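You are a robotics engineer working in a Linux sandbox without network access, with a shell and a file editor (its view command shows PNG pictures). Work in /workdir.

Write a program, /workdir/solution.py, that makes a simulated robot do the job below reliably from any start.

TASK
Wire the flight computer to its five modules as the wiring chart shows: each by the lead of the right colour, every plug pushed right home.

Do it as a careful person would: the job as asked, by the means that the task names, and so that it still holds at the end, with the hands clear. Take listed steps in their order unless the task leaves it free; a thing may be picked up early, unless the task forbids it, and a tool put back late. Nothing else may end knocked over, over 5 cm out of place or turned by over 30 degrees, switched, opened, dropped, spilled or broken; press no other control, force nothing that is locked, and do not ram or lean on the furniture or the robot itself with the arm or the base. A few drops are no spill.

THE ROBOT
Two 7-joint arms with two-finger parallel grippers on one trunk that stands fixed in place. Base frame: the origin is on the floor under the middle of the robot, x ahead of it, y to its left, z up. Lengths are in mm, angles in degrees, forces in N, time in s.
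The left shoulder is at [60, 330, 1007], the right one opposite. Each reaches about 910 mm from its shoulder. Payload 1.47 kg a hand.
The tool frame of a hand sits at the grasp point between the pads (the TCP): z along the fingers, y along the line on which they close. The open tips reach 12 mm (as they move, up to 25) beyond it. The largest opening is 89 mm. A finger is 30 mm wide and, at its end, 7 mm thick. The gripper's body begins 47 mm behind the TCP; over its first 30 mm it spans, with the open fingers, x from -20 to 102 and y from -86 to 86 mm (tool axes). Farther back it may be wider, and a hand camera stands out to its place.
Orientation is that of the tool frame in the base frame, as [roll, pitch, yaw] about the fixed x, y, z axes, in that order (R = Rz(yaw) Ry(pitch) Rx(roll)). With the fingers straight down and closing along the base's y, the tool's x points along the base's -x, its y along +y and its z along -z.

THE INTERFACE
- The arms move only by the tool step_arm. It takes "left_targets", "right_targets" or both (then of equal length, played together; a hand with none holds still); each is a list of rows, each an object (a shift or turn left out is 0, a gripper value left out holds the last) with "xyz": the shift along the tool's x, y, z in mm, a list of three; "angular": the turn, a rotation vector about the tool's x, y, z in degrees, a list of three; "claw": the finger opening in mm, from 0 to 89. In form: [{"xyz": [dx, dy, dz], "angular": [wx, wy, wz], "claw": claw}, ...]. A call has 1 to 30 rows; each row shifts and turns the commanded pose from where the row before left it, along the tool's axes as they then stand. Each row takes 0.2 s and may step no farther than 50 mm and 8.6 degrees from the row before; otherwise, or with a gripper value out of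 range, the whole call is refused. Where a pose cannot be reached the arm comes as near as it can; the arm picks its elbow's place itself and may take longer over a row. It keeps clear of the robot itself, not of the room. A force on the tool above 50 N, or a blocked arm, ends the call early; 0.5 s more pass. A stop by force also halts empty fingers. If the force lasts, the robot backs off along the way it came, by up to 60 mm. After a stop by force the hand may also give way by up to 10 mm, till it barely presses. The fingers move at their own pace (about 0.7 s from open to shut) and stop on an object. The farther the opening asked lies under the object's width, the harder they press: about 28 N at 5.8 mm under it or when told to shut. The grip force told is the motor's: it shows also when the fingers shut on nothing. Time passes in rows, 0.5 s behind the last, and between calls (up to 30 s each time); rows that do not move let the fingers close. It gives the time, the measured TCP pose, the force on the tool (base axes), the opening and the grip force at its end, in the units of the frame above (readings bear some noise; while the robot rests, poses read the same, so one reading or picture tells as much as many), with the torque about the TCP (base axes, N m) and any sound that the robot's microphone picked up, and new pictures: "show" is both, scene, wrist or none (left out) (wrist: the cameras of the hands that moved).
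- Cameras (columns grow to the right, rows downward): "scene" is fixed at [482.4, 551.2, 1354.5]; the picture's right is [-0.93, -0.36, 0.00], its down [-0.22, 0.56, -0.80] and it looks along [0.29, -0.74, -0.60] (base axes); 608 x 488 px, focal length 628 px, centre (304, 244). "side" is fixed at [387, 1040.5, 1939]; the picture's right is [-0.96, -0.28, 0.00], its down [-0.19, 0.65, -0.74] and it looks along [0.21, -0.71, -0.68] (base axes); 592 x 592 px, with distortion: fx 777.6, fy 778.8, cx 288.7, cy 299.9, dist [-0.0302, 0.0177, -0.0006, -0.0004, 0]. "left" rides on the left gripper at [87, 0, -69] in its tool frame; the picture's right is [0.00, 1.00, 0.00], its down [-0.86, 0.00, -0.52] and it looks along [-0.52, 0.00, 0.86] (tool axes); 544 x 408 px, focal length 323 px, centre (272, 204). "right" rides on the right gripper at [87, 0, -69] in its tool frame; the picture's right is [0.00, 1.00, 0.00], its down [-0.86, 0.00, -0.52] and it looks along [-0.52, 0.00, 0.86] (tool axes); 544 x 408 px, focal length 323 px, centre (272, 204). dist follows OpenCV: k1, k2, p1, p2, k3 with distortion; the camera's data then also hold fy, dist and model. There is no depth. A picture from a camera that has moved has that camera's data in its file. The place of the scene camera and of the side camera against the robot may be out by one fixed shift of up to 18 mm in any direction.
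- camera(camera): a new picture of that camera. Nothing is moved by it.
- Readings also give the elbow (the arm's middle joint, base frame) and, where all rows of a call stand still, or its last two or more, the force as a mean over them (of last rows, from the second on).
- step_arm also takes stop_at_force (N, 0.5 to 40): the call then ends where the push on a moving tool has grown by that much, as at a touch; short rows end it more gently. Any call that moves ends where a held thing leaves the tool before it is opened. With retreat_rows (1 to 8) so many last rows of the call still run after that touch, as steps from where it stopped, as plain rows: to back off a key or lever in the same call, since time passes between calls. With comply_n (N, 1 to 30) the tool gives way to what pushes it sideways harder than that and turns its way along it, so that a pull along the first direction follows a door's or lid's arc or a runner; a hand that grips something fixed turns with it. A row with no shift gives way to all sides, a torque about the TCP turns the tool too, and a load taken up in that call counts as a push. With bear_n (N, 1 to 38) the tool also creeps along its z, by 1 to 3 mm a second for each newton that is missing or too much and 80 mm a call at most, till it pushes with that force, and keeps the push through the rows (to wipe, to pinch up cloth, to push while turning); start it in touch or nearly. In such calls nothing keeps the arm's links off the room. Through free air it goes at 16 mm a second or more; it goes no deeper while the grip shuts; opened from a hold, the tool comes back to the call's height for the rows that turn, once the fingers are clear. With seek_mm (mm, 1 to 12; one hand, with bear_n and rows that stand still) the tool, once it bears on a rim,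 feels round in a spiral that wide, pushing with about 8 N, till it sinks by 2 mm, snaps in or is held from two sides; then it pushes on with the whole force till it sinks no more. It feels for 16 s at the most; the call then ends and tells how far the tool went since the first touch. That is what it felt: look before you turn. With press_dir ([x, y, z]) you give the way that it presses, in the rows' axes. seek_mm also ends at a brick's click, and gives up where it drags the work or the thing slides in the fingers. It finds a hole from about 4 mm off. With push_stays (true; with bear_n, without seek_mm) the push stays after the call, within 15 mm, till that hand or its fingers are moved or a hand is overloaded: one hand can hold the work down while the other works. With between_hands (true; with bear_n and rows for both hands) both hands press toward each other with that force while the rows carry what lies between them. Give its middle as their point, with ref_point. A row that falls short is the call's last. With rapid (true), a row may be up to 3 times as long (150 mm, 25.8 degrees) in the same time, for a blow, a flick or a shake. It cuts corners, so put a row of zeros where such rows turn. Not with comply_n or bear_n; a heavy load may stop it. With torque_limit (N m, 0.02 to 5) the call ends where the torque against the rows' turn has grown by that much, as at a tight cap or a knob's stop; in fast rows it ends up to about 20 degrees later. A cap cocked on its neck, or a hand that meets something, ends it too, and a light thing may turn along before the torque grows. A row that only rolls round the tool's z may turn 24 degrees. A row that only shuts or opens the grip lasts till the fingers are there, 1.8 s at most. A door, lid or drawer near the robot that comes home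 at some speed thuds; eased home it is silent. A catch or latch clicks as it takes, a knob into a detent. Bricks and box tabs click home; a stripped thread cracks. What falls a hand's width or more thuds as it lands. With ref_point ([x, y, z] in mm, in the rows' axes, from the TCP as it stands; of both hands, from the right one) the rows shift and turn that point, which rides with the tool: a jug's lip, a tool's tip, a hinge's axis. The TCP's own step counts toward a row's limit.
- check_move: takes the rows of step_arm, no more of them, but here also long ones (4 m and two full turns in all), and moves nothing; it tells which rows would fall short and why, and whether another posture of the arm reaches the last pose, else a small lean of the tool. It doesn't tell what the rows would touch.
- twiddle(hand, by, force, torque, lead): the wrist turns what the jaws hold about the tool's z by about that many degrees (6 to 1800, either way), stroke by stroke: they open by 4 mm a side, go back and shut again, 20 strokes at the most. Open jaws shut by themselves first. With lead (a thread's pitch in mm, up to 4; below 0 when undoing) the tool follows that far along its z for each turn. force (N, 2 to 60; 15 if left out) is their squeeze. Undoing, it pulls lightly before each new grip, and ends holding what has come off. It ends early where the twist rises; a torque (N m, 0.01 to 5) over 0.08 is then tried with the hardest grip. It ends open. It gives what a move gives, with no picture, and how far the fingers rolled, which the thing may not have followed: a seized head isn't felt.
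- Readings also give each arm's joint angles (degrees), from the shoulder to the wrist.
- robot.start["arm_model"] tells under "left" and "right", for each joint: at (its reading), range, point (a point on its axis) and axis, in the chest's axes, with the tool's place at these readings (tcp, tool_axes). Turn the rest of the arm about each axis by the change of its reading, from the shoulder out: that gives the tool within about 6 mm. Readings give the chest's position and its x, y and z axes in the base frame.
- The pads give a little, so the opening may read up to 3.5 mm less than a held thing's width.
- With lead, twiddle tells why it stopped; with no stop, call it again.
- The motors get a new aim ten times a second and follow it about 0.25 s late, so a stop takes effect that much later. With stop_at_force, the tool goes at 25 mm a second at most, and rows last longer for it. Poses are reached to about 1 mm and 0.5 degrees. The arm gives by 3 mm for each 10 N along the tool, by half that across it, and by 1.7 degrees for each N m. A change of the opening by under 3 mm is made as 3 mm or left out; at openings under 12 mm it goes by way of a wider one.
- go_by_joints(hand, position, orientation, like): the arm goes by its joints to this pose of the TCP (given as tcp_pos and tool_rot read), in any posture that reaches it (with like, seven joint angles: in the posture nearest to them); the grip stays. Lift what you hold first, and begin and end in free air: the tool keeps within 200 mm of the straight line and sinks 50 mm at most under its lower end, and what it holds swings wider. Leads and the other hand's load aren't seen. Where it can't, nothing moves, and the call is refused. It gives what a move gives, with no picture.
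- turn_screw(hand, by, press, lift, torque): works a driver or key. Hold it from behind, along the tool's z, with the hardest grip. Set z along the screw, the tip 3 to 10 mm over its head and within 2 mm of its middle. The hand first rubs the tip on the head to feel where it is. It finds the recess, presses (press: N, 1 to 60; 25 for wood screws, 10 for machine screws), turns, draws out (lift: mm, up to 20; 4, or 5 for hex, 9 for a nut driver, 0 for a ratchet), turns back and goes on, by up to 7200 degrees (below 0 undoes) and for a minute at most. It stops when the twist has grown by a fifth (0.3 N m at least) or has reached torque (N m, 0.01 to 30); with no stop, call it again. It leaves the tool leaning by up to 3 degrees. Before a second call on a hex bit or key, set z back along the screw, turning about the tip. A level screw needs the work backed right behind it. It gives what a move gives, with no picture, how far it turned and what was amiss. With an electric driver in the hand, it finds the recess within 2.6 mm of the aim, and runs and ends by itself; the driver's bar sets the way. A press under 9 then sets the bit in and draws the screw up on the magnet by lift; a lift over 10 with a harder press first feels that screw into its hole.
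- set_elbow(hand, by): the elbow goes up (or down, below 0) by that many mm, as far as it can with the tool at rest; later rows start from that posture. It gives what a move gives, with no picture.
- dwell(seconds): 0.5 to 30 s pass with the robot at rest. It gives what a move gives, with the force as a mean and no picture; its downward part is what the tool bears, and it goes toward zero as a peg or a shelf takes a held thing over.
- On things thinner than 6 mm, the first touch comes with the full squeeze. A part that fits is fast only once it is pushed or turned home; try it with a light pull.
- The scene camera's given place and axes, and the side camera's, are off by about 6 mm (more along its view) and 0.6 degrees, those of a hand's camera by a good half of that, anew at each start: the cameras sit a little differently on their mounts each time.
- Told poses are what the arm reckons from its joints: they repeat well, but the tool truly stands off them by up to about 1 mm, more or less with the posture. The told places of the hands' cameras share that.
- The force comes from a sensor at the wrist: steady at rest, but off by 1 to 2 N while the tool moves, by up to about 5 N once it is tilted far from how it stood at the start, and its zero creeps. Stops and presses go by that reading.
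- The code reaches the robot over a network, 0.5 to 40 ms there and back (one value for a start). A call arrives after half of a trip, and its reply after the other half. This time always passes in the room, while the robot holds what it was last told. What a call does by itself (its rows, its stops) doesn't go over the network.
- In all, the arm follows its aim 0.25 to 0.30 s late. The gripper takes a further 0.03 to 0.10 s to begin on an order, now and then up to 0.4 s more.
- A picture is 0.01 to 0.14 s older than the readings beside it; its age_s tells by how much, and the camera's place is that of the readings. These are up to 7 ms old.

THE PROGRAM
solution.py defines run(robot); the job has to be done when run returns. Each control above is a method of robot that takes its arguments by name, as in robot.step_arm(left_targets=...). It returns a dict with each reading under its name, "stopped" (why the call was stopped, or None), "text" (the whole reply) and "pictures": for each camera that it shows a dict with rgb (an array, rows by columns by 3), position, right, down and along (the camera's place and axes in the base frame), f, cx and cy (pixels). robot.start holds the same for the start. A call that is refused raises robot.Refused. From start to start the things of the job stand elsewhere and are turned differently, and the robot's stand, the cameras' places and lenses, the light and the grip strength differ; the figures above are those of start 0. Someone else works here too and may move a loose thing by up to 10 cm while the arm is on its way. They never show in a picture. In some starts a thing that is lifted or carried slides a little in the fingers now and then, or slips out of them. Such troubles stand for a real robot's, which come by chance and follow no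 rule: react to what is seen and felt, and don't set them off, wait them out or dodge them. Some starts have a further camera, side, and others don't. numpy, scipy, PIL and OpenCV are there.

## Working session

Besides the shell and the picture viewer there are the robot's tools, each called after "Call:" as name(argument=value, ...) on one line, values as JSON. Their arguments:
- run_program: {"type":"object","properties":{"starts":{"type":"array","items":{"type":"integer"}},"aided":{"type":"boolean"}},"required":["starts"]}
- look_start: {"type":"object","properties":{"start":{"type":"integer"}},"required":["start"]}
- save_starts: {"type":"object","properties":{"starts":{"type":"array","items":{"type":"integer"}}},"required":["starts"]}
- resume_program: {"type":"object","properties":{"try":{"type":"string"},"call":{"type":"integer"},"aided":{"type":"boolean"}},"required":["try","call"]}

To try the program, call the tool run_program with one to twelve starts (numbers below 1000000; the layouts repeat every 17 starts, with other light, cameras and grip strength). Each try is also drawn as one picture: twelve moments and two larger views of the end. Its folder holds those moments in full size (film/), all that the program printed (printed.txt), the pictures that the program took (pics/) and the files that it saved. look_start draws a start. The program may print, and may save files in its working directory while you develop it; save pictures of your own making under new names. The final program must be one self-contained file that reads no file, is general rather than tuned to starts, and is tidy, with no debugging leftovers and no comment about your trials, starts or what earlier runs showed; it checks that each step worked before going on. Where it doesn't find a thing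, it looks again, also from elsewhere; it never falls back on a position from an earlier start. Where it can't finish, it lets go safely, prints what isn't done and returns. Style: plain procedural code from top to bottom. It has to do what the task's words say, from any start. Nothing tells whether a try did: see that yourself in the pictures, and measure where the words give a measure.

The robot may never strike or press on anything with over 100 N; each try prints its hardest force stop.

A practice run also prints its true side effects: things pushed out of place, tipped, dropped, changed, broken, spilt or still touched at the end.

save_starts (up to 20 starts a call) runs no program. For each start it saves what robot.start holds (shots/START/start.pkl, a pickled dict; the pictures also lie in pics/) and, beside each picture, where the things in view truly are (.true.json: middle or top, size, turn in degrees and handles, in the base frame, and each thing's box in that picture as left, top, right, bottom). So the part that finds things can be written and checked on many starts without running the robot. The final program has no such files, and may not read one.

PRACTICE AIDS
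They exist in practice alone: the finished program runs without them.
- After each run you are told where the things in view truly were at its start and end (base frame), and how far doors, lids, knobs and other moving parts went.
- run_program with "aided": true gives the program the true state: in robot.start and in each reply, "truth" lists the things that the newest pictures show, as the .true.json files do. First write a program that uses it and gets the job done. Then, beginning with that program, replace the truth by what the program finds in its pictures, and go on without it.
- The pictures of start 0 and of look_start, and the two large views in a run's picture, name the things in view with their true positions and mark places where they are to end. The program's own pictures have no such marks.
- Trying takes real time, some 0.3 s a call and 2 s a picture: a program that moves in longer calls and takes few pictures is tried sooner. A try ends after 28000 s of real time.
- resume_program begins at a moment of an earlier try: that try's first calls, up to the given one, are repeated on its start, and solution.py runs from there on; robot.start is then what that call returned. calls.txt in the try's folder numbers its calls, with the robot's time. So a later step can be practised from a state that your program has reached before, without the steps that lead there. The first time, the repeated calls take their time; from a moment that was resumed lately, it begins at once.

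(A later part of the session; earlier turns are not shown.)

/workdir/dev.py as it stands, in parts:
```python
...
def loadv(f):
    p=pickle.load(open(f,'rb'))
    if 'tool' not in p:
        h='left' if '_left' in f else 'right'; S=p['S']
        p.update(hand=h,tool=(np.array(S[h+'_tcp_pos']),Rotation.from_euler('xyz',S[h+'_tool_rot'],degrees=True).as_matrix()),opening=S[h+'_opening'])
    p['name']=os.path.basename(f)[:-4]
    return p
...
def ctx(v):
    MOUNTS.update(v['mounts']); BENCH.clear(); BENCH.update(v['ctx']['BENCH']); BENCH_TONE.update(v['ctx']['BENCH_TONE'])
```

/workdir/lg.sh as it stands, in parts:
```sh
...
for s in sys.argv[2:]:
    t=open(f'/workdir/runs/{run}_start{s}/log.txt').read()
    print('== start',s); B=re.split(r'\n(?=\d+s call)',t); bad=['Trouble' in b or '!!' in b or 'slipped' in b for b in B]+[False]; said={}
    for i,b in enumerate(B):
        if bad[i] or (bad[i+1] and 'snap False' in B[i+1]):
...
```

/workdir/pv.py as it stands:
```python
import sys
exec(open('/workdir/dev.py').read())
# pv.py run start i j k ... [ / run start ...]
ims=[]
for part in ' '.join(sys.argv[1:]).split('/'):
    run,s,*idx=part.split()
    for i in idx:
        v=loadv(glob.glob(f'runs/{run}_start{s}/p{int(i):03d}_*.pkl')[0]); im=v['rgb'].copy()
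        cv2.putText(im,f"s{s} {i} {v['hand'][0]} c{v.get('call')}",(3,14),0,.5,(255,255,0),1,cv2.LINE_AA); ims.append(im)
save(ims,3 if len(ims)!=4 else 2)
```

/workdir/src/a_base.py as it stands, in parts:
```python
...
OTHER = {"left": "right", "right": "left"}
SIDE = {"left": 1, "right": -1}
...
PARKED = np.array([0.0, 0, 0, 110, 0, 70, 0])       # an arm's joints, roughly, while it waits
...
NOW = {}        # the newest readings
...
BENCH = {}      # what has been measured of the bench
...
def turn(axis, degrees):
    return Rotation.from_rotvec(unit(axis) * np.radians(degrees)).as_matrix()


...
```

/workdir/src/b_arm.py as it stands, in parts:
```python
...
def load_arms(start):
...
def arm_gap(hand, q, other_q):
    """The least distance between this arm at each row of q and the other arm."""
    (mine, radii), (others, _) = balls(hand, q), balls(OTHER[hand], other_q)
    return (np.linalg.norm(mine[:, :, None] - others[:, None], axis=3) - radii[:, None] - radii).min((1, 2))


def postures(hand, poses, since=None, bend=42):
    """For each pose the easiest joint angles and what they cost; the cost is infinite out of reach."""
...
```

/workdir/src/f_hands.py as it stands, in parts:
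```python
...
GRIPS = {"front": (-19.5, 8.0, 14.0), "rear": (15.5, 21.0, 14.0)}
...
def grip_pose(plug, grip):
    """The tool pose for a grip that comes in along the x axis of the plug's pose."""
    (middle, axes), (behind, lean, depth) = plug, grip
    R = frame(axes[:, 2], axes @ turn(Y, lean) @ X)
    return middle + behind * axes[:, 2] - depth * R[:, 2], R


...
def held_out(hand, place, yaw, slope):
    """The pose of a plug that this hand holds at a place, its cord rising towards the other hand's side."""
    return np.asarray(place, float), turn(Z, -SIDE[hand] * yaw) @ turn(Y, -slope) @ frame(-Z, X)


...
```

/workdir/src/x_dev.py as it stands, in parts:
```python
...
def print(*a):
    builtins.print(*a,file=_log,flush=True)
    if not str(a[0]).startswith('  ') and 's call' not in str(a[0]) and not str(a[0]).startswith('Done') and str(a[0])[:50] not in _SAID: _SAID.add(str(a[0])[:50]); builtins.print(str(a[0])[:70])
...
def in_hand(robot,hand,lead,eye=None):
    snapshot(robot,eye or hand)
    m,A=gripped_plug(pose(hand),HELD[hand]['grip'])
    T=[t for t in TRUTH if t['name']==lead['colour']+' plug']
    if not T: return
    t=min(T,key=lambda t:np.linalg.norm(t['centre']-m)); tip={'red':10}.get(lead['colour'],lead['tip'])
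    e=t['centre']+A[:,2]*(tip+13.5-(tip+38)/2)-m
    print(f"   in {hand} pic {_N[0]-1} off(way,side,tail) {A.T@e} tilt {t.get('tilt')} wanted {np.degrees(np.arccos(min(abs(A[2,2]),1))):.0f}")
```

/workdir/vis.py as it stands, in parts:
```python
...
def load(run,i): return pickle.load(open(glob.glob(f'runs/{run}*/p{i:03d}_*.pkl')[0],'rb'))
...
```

```bash
cd /workdir; cat > first.sh <<'P'
#!/bin/bash
# first.sh run start from n : n blocks of the log, beginning one before the from-th troubled block
python - "$@" <<'Q'
import sys,re
run,s,k,n=sys.argv[1],sys.argv[2],int(sys.argv[3]),int(sys.argv[4])
B=re.split(r'\n(?=\d+s call)',open(f'/workdir/runs/{run}_start{s}/log.txt').read())
bad=[i for i,b in enumerate(B) if 'Trouble' in b or 'slipped' in b or 'askew' in b]
i=max(bad[k]-1,0) if k<100 else next(i for i,b in enumerate(B) if int(b.split('s')[0])>=k)
print('== start',s)
for b in B[i:i+n]:
    print('\n'.join(re.sub(r' q \[.*','',re.sub(r' +',' ',l)).replace('off(way,side,tail) ','')[:150] for l in b.split('\n') if l.strip() and not re.match(r' *(moved|both|kinked|socket)',l)))
Q
P
chmod +x first.sh; ./first.sh 025 5 0 9
```

```text
== start 5
204s call 169 pic 34 white done 0 L front R None
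 hangs [ 669.9 -133.9 918.1] off [11.1 10.2 -1.2] tail [0.03, -0.02, 1.0] twist 13 awk 0.00 err [-0.1 2.1 2.1] tilt 2 yaw 26.0 z [893.0, 940.0]
 relook [ 0.4 -0.1 -0.4] tail [0.05, -0.01, 1.0] share 0.98 err [0.3 2. 1.7] tilt 2 yaw 26.0 z [893.0, 940.0]
 shut 10.0 F [-0.1 -0.9 -0.3] lean 21
 in right pic 38 [-0. -0.3 -2. ] tilt 1 wanted 3
234s call 193 pic 39 white done 0 L front R rear
 !! askew right rear 2.8
Trouble: the plug has shifted in the right hand
239s call 196 pic 39 white done 0 L front R carry
249s call 202 pic 39 white done 0 L front R None
 hangs [ 651.9 -102.5 841.2] off [ -6.9 41.6 -78.1] tail [0.27, -0.25, 0.93] twist 3 awk 0.07 err [ 1.1 2.2 -0.8] tilt 24 yaw 18.0 z [818.0, 867.0]
 hangs [ 655.3 -142.6 923.8] off [-3.4 1.5 4.5] tail [0.31, -0.21, 0.93] twist 0 awk 0.00 err [-1.4 1.2 3.7] tilt 24 yaw 38.0 z [896.0, 946.0]
 relook [ 1.3 0. -2.2] tail [0.31, -0.19, 0.93] share 0.92 err [-0. 2.2 1.6] tilt 24 yaw 38.0 z [896.0, 946.0]
 shut 10.0 F [ 0. -0.5 -0.2] lean 18
 in right pic 46 [-2.4 -0.4 -1.4] tilt 23 wanted 22
294s call 241 pic 47 white done 0 L front R rear
 in right pic 47 [-1.5 -0.6 -1.7] tilt 3 wanted 0
 seek right snap False 17.3s went [ 2.9 0.6 -8.8] turned 1.9 open 10.0 F [-8.3 -1.3 9.3] ['ouch: [2.3, 0.8, -3.9]']
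 !! push snap False went [ 4.2 0.1 -12.3] F [-3.2 -1.9 26.2]
Trouble: the plug did not snap in
326s call 253 pic 48 white done 0 L front R carry
337s call 260 pic 48 white done 0 L front R None
 hangs [ 656.3 -142.6 923.2] off [-2.4 1.5 3.9] tail [0.36, -0.21, 0.91] twist 1 awk 0.05 err [-0.3 2.2 2.1] tilt 27 yaw 40.0 z [897.0, 947.0]
 hangs [ 656.2 -142.5 924.5] off [-2.6 1.6 5.2] tail [0.35, -0.22, 0.91] twist -0 awk 0.02 err [-0.5 1.3 3.4] tilt 27 yaw 40.0 z [898.0, 947.0]
 relook [ 1.1 0.3 -2.1] tail [0.38, -0.19, 0.91] share 0.89 err [0.6 1.6 1.3] tilt 27 yaw 40.0 z [898.0, 947.0]
 shut 10.0 F [ 0.1 -0.6 -0.3] lean 17
 in right pic 55 [-2.6 -0.5 -1. ] tilt 26 wanted 25
369s call 292 pic 56 white done 0 L front R rear
 in right pic 56 [-1.6 0.3 -1.3] tilt 2 wanted 1
 seek right snap True 4.2s went [ 0.1 -0.6 -13.7] turned 3.3 open 10.0 F [-0.5 -1.1 -0.1] ['uch: [-1.1, 0.1, -7.4]']
386s call 305 pic 58 white done 1 L front R None
 in left pic 58 [ 11.9 -0.3 -10.4] tilt 135 wanted 50
Trouble: the right hand missed the lead
```

```bash
cd /workdir && ./first.sh 025 3 0 6; ./first.sh 025 13 0 6
```

```text
== start 3
567s call 428 pic 81 red done 1 L None R front
 in right pic 81 [ 0.8 0.4 -0.9] tilt 32 wanted 35
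 taken 11.9 11.9 F [-4. 6.2 -3.5]
 in left pic 82 [ -3.1 0. -13.9] tilt 35 wanted 35
588s call 441 pic 83 red done 1 L rear R None
 in left pic 83 [ -1.8 0.7 -14. ] tilt 5 wanted 0
 seek left snap False 16.7s went [-4.2 -3.1 -3.7] turned 1.0 open 12.2 F [4. 1.7 7.3] ['ch: [-4.0, -3.1, -3.5]']
 !! push snap False went [-0.2 -3.8 -5.7] F [ 0.1 0.6 25.6]
Trouble: the plug did not snap in
617s call 452 pic 84 red done 1 L carry R None
 !! 455 ['heard: pop']
 in left pic 84 [ -0.8 0.8 -12. ] tilt 48 wanted 50
 taken 11.9 11.9 F [-2.4 0.4 2. ]
 in right pic 85 [ 1.6 0.1 -12.5] tilt 47 wanted 50
639s call 467 pic 86 red done 1 L None R front
 in right pic 86 [ 1.5 0.1 -12.5] tilt 47 wanted 50
 taken 11.9 11.9 F [ 0. 0.6 -0.4]
 in left pic 87 [ 1.2 1.1 -12.9] tilt 48 wanted 50
660s call 479 pic 88 red done 1 L rear R None
 in left pic 88 [ 1.3 0.8 -12.7] tilt 2 wanted 0
 seek left snap False 7.2s went [ 0.7 0. -10.7] turned 9.4 open 11.9 F [-0.7 -0.2 0.6] ['uch: [0.8, 0.2, -10.7]']
 !! push snap False went [ 3.2 -0.5 -12.4] F [-6.5 3.4 25.7]
Trouble: the plug did not snap in
680s call 490 pic 89 red done 1 L carry R None
 !! 491 ['heard: pop']
 in left pic 89 [-3.3 -0. -8.6] tilt 52 wanted 50
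 taken 11.9 11.9 F [-2.8 -0.4 1.2]
 in right pic 90 [-0. -0.3 -9.7] tilt 50 wanted 50
== start 13
489s call 397 pic 82 red done 0 L rear R front
 in left pic 82 [-0.8 -0.1 -1. ] tilt 1 wanted 0
 seek left snap True 4.3s went [ 0.2 -0.6 -18.6] turned 2.1 open 11.9 F [-1.8 -1.1 1. ] ['uch: [-0.6, 0.2, -7.4]']
505s call 409 pic 84 red done 1 L None R front
 in right pic 84 [ 0.5 -0.4 -2.2] tilt 33 wanted 35
 taken 12.5 11.9 F [-6.6 8. -3. ]
 in left pic 85 [-14.1 -0.9 -14.9] tilt 40 wanted 35
 !! askew left rear 6.9
524s call 421 pic 86 red done 1 L carry R None
 in left pic 86 [-14. -1.4 -15. ] tilt 53 wanted 50
 taken 12.5 5.9 F [-10.7 0.8 2.1]
 in right pic 87 [ 1.3 -0.1 -14.3] tilt 43 wanted 50
543s call 436 pic 88 red done 1 L None R front
 in right pic 88 [ 0.9 -0.6 -13.8] tilt 43 wanted 50
 taken 11.9 11.9 F [-2.4 0.7 1.3]
 in left pic 89 [ 0.9 1.3 -14.8] tilt 43 wanted 49
561s call 450 pic 90 red done 1 L rear R None
 in left pic 90 [ 0.5 1.1 -13.6] tilt 6 wanted 0
 seek left snap False 16.7s went [ 22.5 -0.1 -39.4] turned 9.6 open 11.9 F [-2.8 -0.2 1.8] ['h: [22.5, -0.1, -39.8]']
 !! push snap False went [ 7.5 -0.7 -39.9] F [-8. 0.4 25.4]
Trouble: the plug did not snap in
590s call 460 pic 91 red done 1 L carry R None
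 in left pic 91 [-4.8 -0.6 8.7] tilt 88 wanted 50
Trouble: the right hand missed the lead
```

```bash
cd /workdir && for s in 14 8 10 3 13 5; do echo == $s; awk '/s call/{c=$6; t=$1} /both/{b=$2} /taken/{f=$0; getline; if (t+0<900) print t,c,b,f,$0}' runs/025_start$s/log.txt | sed 's/off(way,side,tail)//; s/  */ /g; s/in [a-z]* pic//' | head -6; done; python pv.py 025 3 81 82 83 / 025 13 84 85 86
```

```text
== 14
172s blue #14 taken 12.0 12.0 F [1.2 1. 0. ]  28 [-0.1 0.6 -0.4] tilt 51 wanted 50
292s white #14 taken 9.9 16.8 F [ 0.1 -1.3 0.5]  45 [-1.1 -0.2 -1.6] tilt 50 wanted 50
415s yellow #15 taken 12.0 12.0 F [-0.5 -0.9 0.4]  62 [-1.2 0.1 -3.3] tilt 34 wanted 35
548s red #14 taken 13.2 12.0 F [-3.7 6.3 -2.5] !! stopped 423 step_arm stopped in row 1 (left hand): the force on the tool passed its limit at 50 N (the readings are from after the 
562s red #14 taken 12.0 6.3 F [-4.6 -0.3 0.7]  86 [ 0.1 -0.4 -16.6] tilt 45 wanted 50
580s red #14 taken 8.1 12.0 F [ 1.1 -0.5 0.2]  88 [ -0.5 2.2 -17.5] tilt 48 wanted 50
== 8
145s blue #14 taken 12.0 12.0 F [1.1 0.9 0.1]  27 [ 0.3 -0.6 -1.7] tilt 51 wanted 50
269s white #14 taken 9.9 17.2 F [ 0.9 -1.4 0.3]  44 [ 0. 0.3 -0.2] tilt 50 wanted 50
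395s yellow #15 taken 12.4 12.0 F [-0.5 0.2 0.2]  61 [ 0.4 1.1 -0.5] tilt 34 wanted 35
517s red #15 taken 12.0 12.0 F [ 0.2 -0.7 0.3]  78 [-0.8 -0.4 0.2] tilt 34 wanted 35
758s green #14 taken 13.1 15.6 F [ 0.9 -1.6 0. ]  107 [-0.9 0.9 -1. ] tilt 51 wanted 50
== 10
183s blue #14 taken 12.5 11.9 F [ 0.5 -0.2 0.8]  31 [-0. 0.6 -1. ] tilt 48 wanted 50
310s white #14 taken 9.9 16.8 F [ 1.4 -1.9 -0.2]  49 [-1. -0.2 -2.7] tilt 50 wanted 50
431s yellow #15 taken 11.9 11.9 F [ 1.4 -2.5 -0.4]  66 [-1.2 0.1 -1.5] tilt 35 wanted 35
546s red #15 taken 12.5 11.9 F [0.5 0.1 0.7]  85 [ 0.1 -0.2 -1.8] tilt 36 wanted 35
730s green #14 taken 13.5 15.5 F [-0.2 0. -0.4]  108 [-0.9 -0.1 -1.8] tilt 49 wanted 50
== 3
134s blue #14 taken 12.2 11.9 F [ 1.2 -0.2 0. ]  25 [ 0.6 0.9 -1.3] tilt 50 wanted 50
254s white #14 taken 11.2 16.8 F [ 0.7 -7. -0.9]  42 [ 2.6 -1.3 -16. ] tilt 43 wanted 50
448s yellow #15 taken 12.2 11.9 F [-0.9 -1.7 1.1]  65 [ 0.7 -0.2 -2.5] tilt 34 wanted 35
567s red #15 taken 11.9 11.9 F [-4. 6.2 -3.5]  82 [ -3.1 0. -13.9] tilt 35 wanted 35
617s red #14 taken 11.9 11.9 F [-2.4 0.4 2. ]  85 [ 1.6 0.1 -12.5] tilt 47 wanted 50
639s red #14 taken 11.9 11.9 F [ 0. 0.6 -0.4]  87 [ 1.2 1.1 -12.9] tilt 48 wanted 50
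== 13
145s blue #14 taken 11.9 11.9 F [-1.7 1.5 1.1]  30 [ 0.4 -0.2 0. ] tilt 49 wanted 50
263s white #14 taken 9.9 17.2 F [0.6 1.8 1.8]  47 [-0.5 0.3 -0.9] tilt 51 wanted 50
384s yellow #15 taken 11.9 11.9 F [ 1.6 -0.1 1.5]  65 [-0.6 -0.7 -1.6] tilt 34 wanted 35
505s red #15 taken 12.5 11.9 F [-6.6 8. -3. ]  85 [-14.1 -0.9 -14.9] tilt 40 wanted 35
524s red #14 taken 12.5 5.9 F [-10.7 0.8 2.1]  87 [ 1.3 -0.1 -14.3] tilt 43 wanted 50
543s red #14 taken 11.9 11.9 F [-2.4 0.7 1.3]  89 [ 0.9 1.3 -14.8] tilt 43 wanted 49
== 5
131s blue #14 taken 12.8 12.0 F [-0.2 -0.7 -1.1]  25 [ 0. 0.7 -3.7] tilt 48 wanted 50
484s white #14 taken 16.8 10.0 F [-2. -0.7 -0.4]  63 [ 0.2 -0.3 0.2] tilt 50 wanted 50
```

View /workdir/v/a.png

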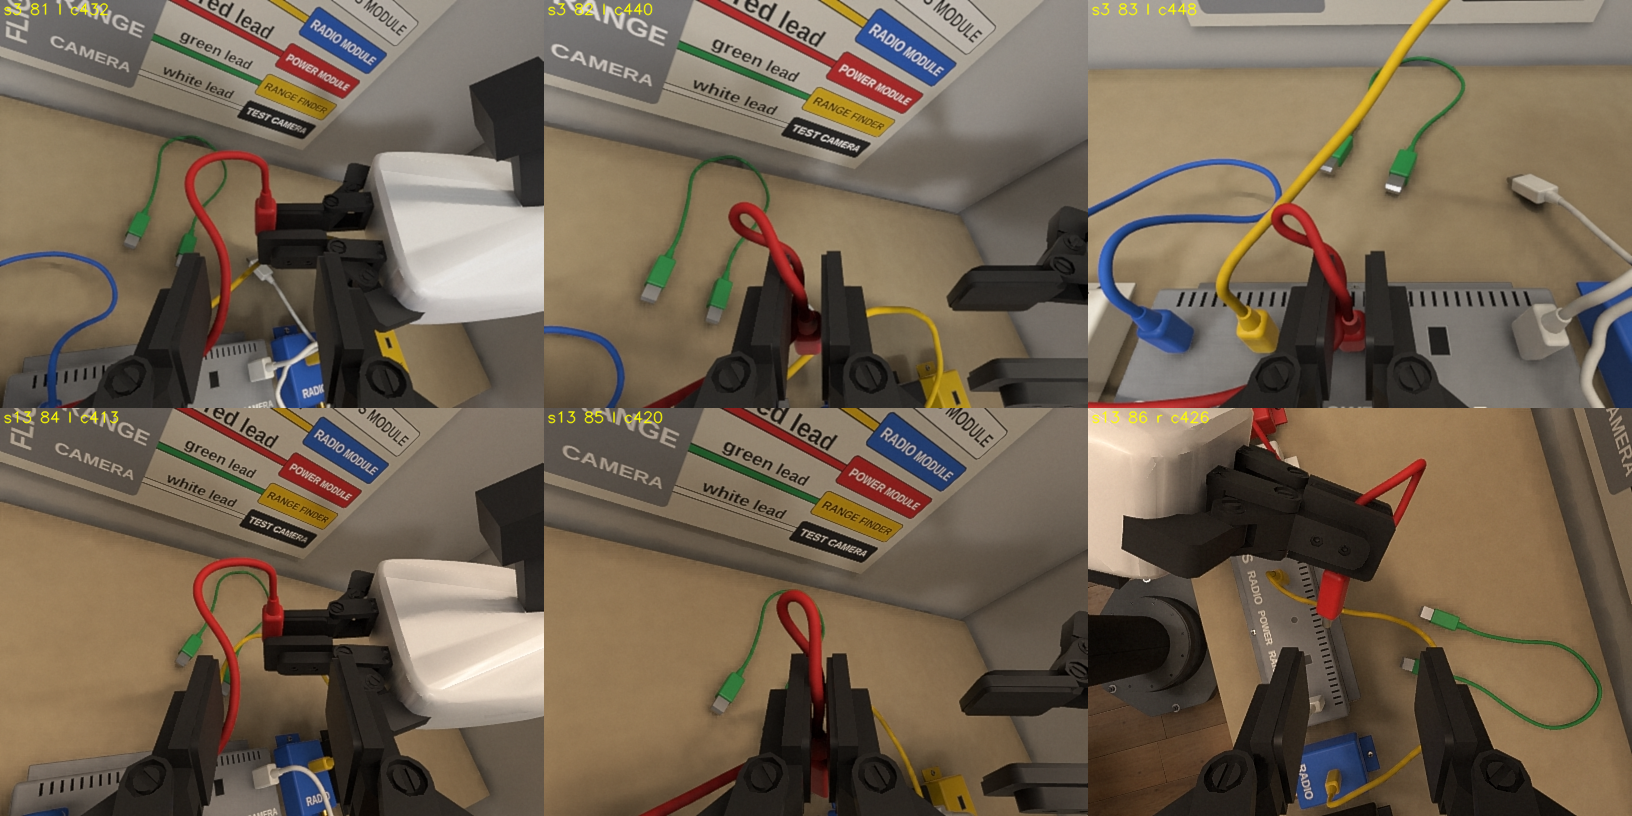

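```bash
cd /workdir
cat > t41.py <<'P'
exec(open('dev.py').read())
st=pickle.load(open('shots/0/start.pkl','rb')); load_arms(st); NOW.update(st)
v=loadv(glob.glob('runs/025_start8/p020_*.pkl')[0]); ctx(v); y0=BENCH['row_y']
for shift in (-50,100):
  BENCH['row_y']=(y0[0]+shift,y0[1]+shift)
  for name,helper,ym in (('red','right',145),('blue','right',70),('yellow','left',-240),('green','left',-390)):
    module=np.array([583,ym+shift,769.]); print(name,shift)
    for y in (230,260):
      out=f'   y {y}'
      for slope in (0,15,30,45):
        out+=f' | s{slope}:'
        for yaw in (55,75,95):
          middle,axes=held_out(helper,module+(70,SIDE[helper]*y,165),yaw,slope)
          a=grip_pose((middle,axes),(-19.5,0,20)); b=grip_pose((middle,axes@turn(Z,SIDE[helper]*90)),GRIPS['rear'])
          qa,ea=postures(helper,[a],PARKED); qb,eb=postures(OTHER[helper],[b],PARKED)
          out+=f" {ea[0]:.0f}+{eb[0]:.0f}({arm_gap(helper,qa,qb)[0]:.0f})"
      print(out)
P
python t41.py
```

```text
red -50
   y 230 | s0: 11+33(24) 12+31(24) 13+35(24) | s15: 10+29(24) 12+25(24) 15+28(24) | s30: 13+27(24) 15+25(24) 16+27(24) | s45: 19+24(24) 17+22(24) 18+26(24)
   y 260 | s0: 10+31(24) 12+29(24) 13+34(24) | s15: 10+29(24) 12+26(24) 14+29(24) | s30: 14+27(24) 15+26(24) 16+28(24) | s45: 18+24(24) 17+22(24) 18+28(24)
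blue -50
   y 230 | s0: 10+32(24) 11+28(24) 12+34(24) | s15: 10+30(24) 12+28(24) 14+32(24) | s30: 13+27(24) 15+27(24) 17+31(24) | s45: 18+25(24) 17+24(24) 19+75(24)
   y 260 | s0: 10+32(24) 12+29(24) 12+54(24) | s15: 11+30(24) 12+30(24) 14+46(24) | s30: 13+28(24) 15+28(24) 17+68(24) | s45: 18+25(24) 17+25(24) 20+65(24)
yellow -50
   y 230 | s0: inf+36(24) inf+42(24) inf+46(25) | s15: 13+32(24) 14+35(24) 18+37(24) | s30: 14+29(24) 17+26(24) 19+28(24) | s45: 33+26(24) 21+23(24) 20+23(24)
   y 260 | s0: 21+36(24) 25+41(24) 31+45(24) | s15: 12+31(24) 14+34(24) 17+36(24) | s30: 14+28(24) 17+25(24) 18+26(24) | s45: 31+25(24) 20+22(24) 20+23(24)
green -50
   y 230 | s0: inf+18(26) inf+44(11) inf+51(-11) | s15: inf+18(36) inf+38(38) inf+42(15) | s30: 17+19(24) 19+31(24) inf+34(28) | s45: 36+20(24) 23+24(24) 32+22(24)
   y 260 | s0: inf+21(23) inf+44(11) inf+50(-6) | s15: inf+18(24) inf+38(39) inf+42(29) | s30: 16+19(24) 19+30(24) inf+32(24) | s45: 36+21(24) 22+23(24) 24+22(24)
red 100
   y 230 | s0: 15+36(24) 19+41(24) 24+44(24) | s15: 12+31(24) 14+33(24) 16+35(24) | s30: 14+28(24) 16+24(24) 18+26(24) | s45: 30+25(24) 20+22(24) 20+23(24)
   y 260 | s0: 14+34(24) 15+40(24) 16+41(24) | s15: 11+30(24) 13+31(24) 16+33(24) | s30: 14+27(24) 16+23(24) 17+25(24) | s45: 27+24(24) 19+21(24) 19+23(24)
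blue 100
   y 230 | s0: 13+33(24) 14+36(24) 15+38(24) | s15: 11+30(24) 13+27(24) 15+30(24) | s30: 14+27(24) 15+24(24) 17+25(24) | s45: 24+24(24) 18+21(24) 18+24(24)
   y 260 | s0: 12+32(24) 13+34(24) 14+37(24) | s15: 10+30(24) 13+25(24) 15+28(24) | s30: 13+27(24) 15+24(24) 16+26(24) | s45: 21+24(24) 18+21(24) 18+24(24)
yellow 100
   y 230 | s0: 12+32(24) 13+34(24) 14+37(24) | s15: 10+30(24) 13+25(24) 15+28(24) | s30: 13+27(24) 15+24(24) 16+26(24) | s45: 21+24(24) 18+21(24) 18+24(24)
   y 260 | s0: 11+33(24) 12+32(24) 13+35(24) | s15: 10+29(24) 12+25(24) 15+28(24) | s30: 13+27(24) 15+25(24) 16+26(24) | s45: 19+24(24) 17+21(24) 18+25(24)
green 100
   y 230 | s0: inf+36(24) inf+42(24) inf+46(25) | s15: 13+32(24) 14+35(24) 18+37(24) | s30: 14+29(24) 17+26(24) 19+28(24) | s45: 33+26(24) 21+23(24) 20+23(24)
   y 260 | s0: 21+36(24) 25+41(24) 31+45(24) | s15: 12+31(24) 14+34(24) 17+36(24) | s30: 14+28(24) 17+25(24) 18+26(24) | s45: 31+25(24) 20+22(24) 20+23(24)
```

```bash
cd /workdir && ./first.sh 025 3 240 5 | cut -c1-140; python pv.py 025 5 33 35 38 40 / 025 3 41 42
```

```text
== start 3
254s call 198 pic 41 white done 1 L front R None
 in left pic 41 [ 1.6 0.8 -2.4] tilt 48 wanted 50
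 !! 205 ['heard: pop']
 taken 11.2 16.8 F [ 0.7 -7. -0.9]
 in right pic 42 [ 2.6 -1.3 -16. ] tilt 43 wanted 50
273s call 210 pic 43 white done 1 L None R rear
 !! stopped 214 step_arm stopped in row 1 (right hand): the force on the tool changed by as much as was asked; the commanded pose now l
 in right pic 43 [ 2.3 -1.3 -16.2] tilt 7 wanted 0
 seek right snap False 8.4s went [-0.4 0. 3.2] turned 0.6 open 5.9 F [ 0.7 -1.6 6.7] ['uch: [-0.2, -0.2, 3.3]']
 !! push snap True went [ 1.2 -0.8 -4.6] F [-4.7 -3.2 27.5]
297s call 224 pic 45 yellow done 0 L None R None
 seen [709.2 28.3 746.4] tail [0.93, -0.36, -0.03] thin [0.02, -0.01, 1.0] err [ 0.8 -1.2 0.5] tilt 90 yaw -112.0 z [740.0, 752.0]
 seen [695.8 -25.1 746.7] tail [0.96, -0.29, -0.04] thin [0.04, -0.01, 1.0] err [ 4.3 -1.7 0.7] tilt 90 yaw -107.0 z [740.0, 752.0]
 choice left carry [ 0. -10. 27.] at [751.6 13.2 742.3] width 3.4 cost 78 way [0.0, -0.0, -1.0]
 !! stopped 252 step_arm stopped in row 4 (left hand): the force on the tool changed by as much as was asked; the commanded pose now li
 shut 3.1 F [-0.2 -0.6 0.2]
 in left pic 49 [ -2. 2.9 -46.2] tilt 79 wanted 83
339s call 256 pic 50 yellow done 0 L carry R None
 lay left [750.7 72.1 794.9] from [ 730. -21.9 1193.9] x [0.49, -0.85, 0.17] cost -32 effort 22 20 edge False
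355s call 265 pic 50 yellow done 0 L None R None
 seen [734.2 108.4 746.1] tail [0.27, -0.96, -0.0] thin [0.0, -0.0, 1.0] err [ 0.8 -2.2 0.1] tilt 90 yaw 15.0 z [740.0, 752.0]
 seen [687.2 42.4 746.6] tail [0.97, 0.25, -0.03] thin [0.04, -0.03, 1.0] err [ 1.8 -1. -0.3] tilt 92 yaw 104.0 z [740.0, 754.0]
 choice left front [-19.5 0. 21.5] at [734.2 108.4 746.1] width 12 cost 12 way [0.05, 0.02, -1.0]
 relook [-0.1 -0.7 0.8] tail [0.28, -0.96, -0.06] share 0.99 err [ 0.6 -2.9 1. ] tilt 90 yaw 15.0 z [740.0, 752.0]
 shut 11.9 F [-0.5 -0.8 1.1]
 in left pic 55 [ 1.3 0.6 -2.2] tilt 86 wanted 90
```

View /workdir/v/a.png

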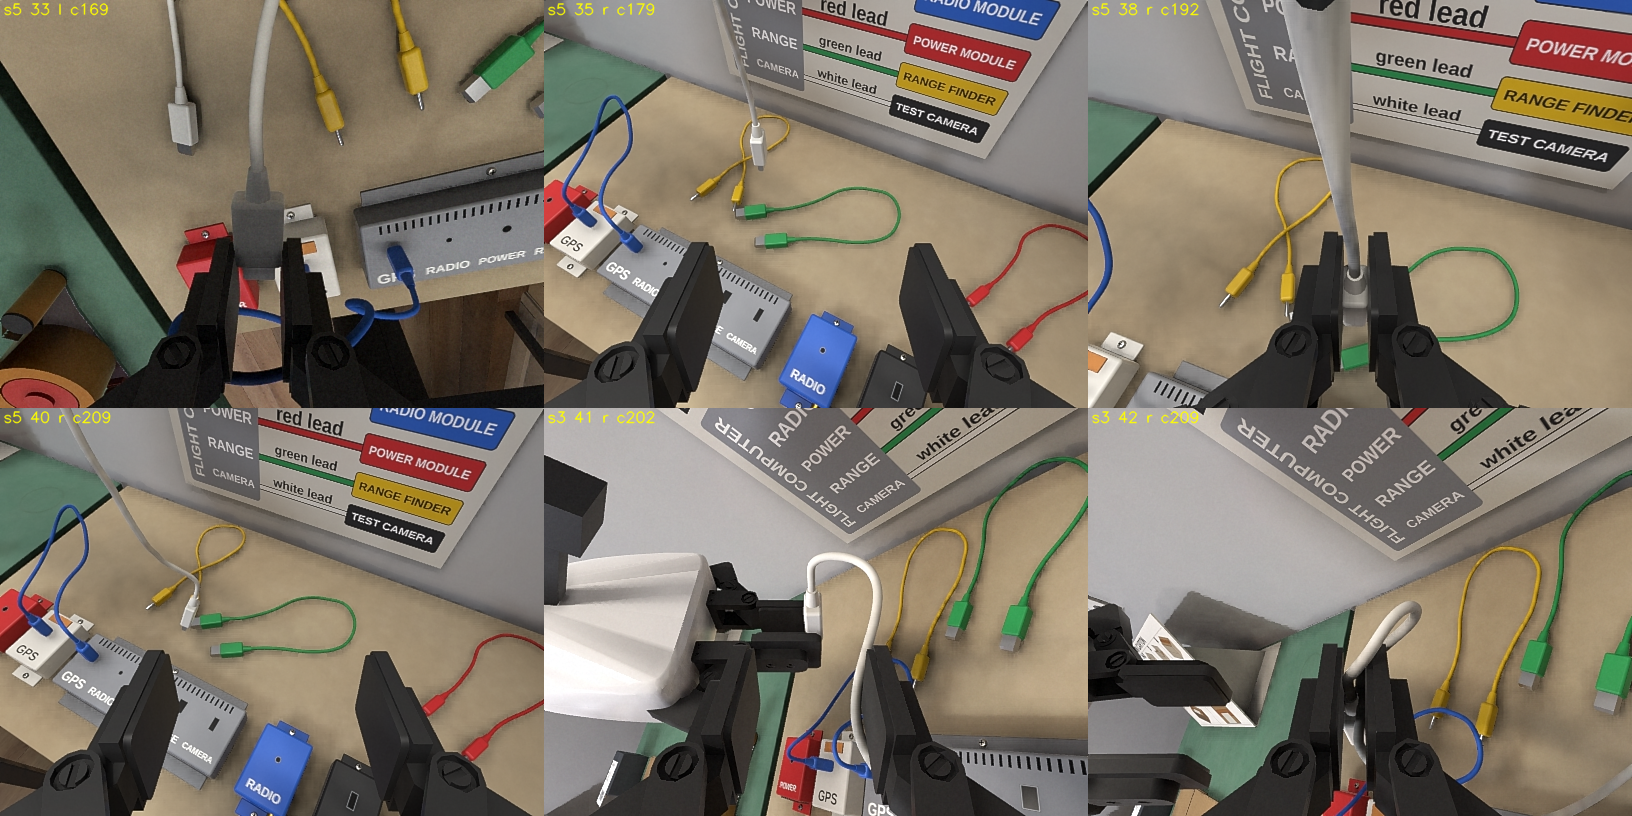

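```bash
cd /workdir; ls; wc -l src/*
```

```text
brief.sh
build.sh
dev.py
ed.py
first.sh
hang_cases.py
lg.sh
old
pics
pv.py
runs
sheet.py
shots
solution.py
src
start0
t1.py
t10.py
t11.py
t12.py
t13.py
t14.py
t15.py
t16.py
t17.py
t18.py
t19.py
t2.py
t20.py
t21.py
t22.py
t23.py
t24.py
t25.py
t26.py
t27.py
t28.py
t29.py
t3.py
t30.py
t31.py
t32.py
t33.py
t34.py
t35.py
t36.py
t37.py
t38.py
t39.py
t4.py
t40.py
t41.py
t5.py
t6.py
t7.py
t8.py
t9.py
tr.py
v
vis.py
zv.py
   74 src/a_base.py
  235 src/b_arm.py
   88 src/c_see.py
  177 src/d_row.py
  184 src/e_plug.py
  444 src/f_hands.py
  178 src/g_job.py
   40 src/x_dev.py
   32 src/x_e1.py
   25 src/x_e2.py
   12 src/x_e3.py
   26 src/x_survey.py
 1515 total
```

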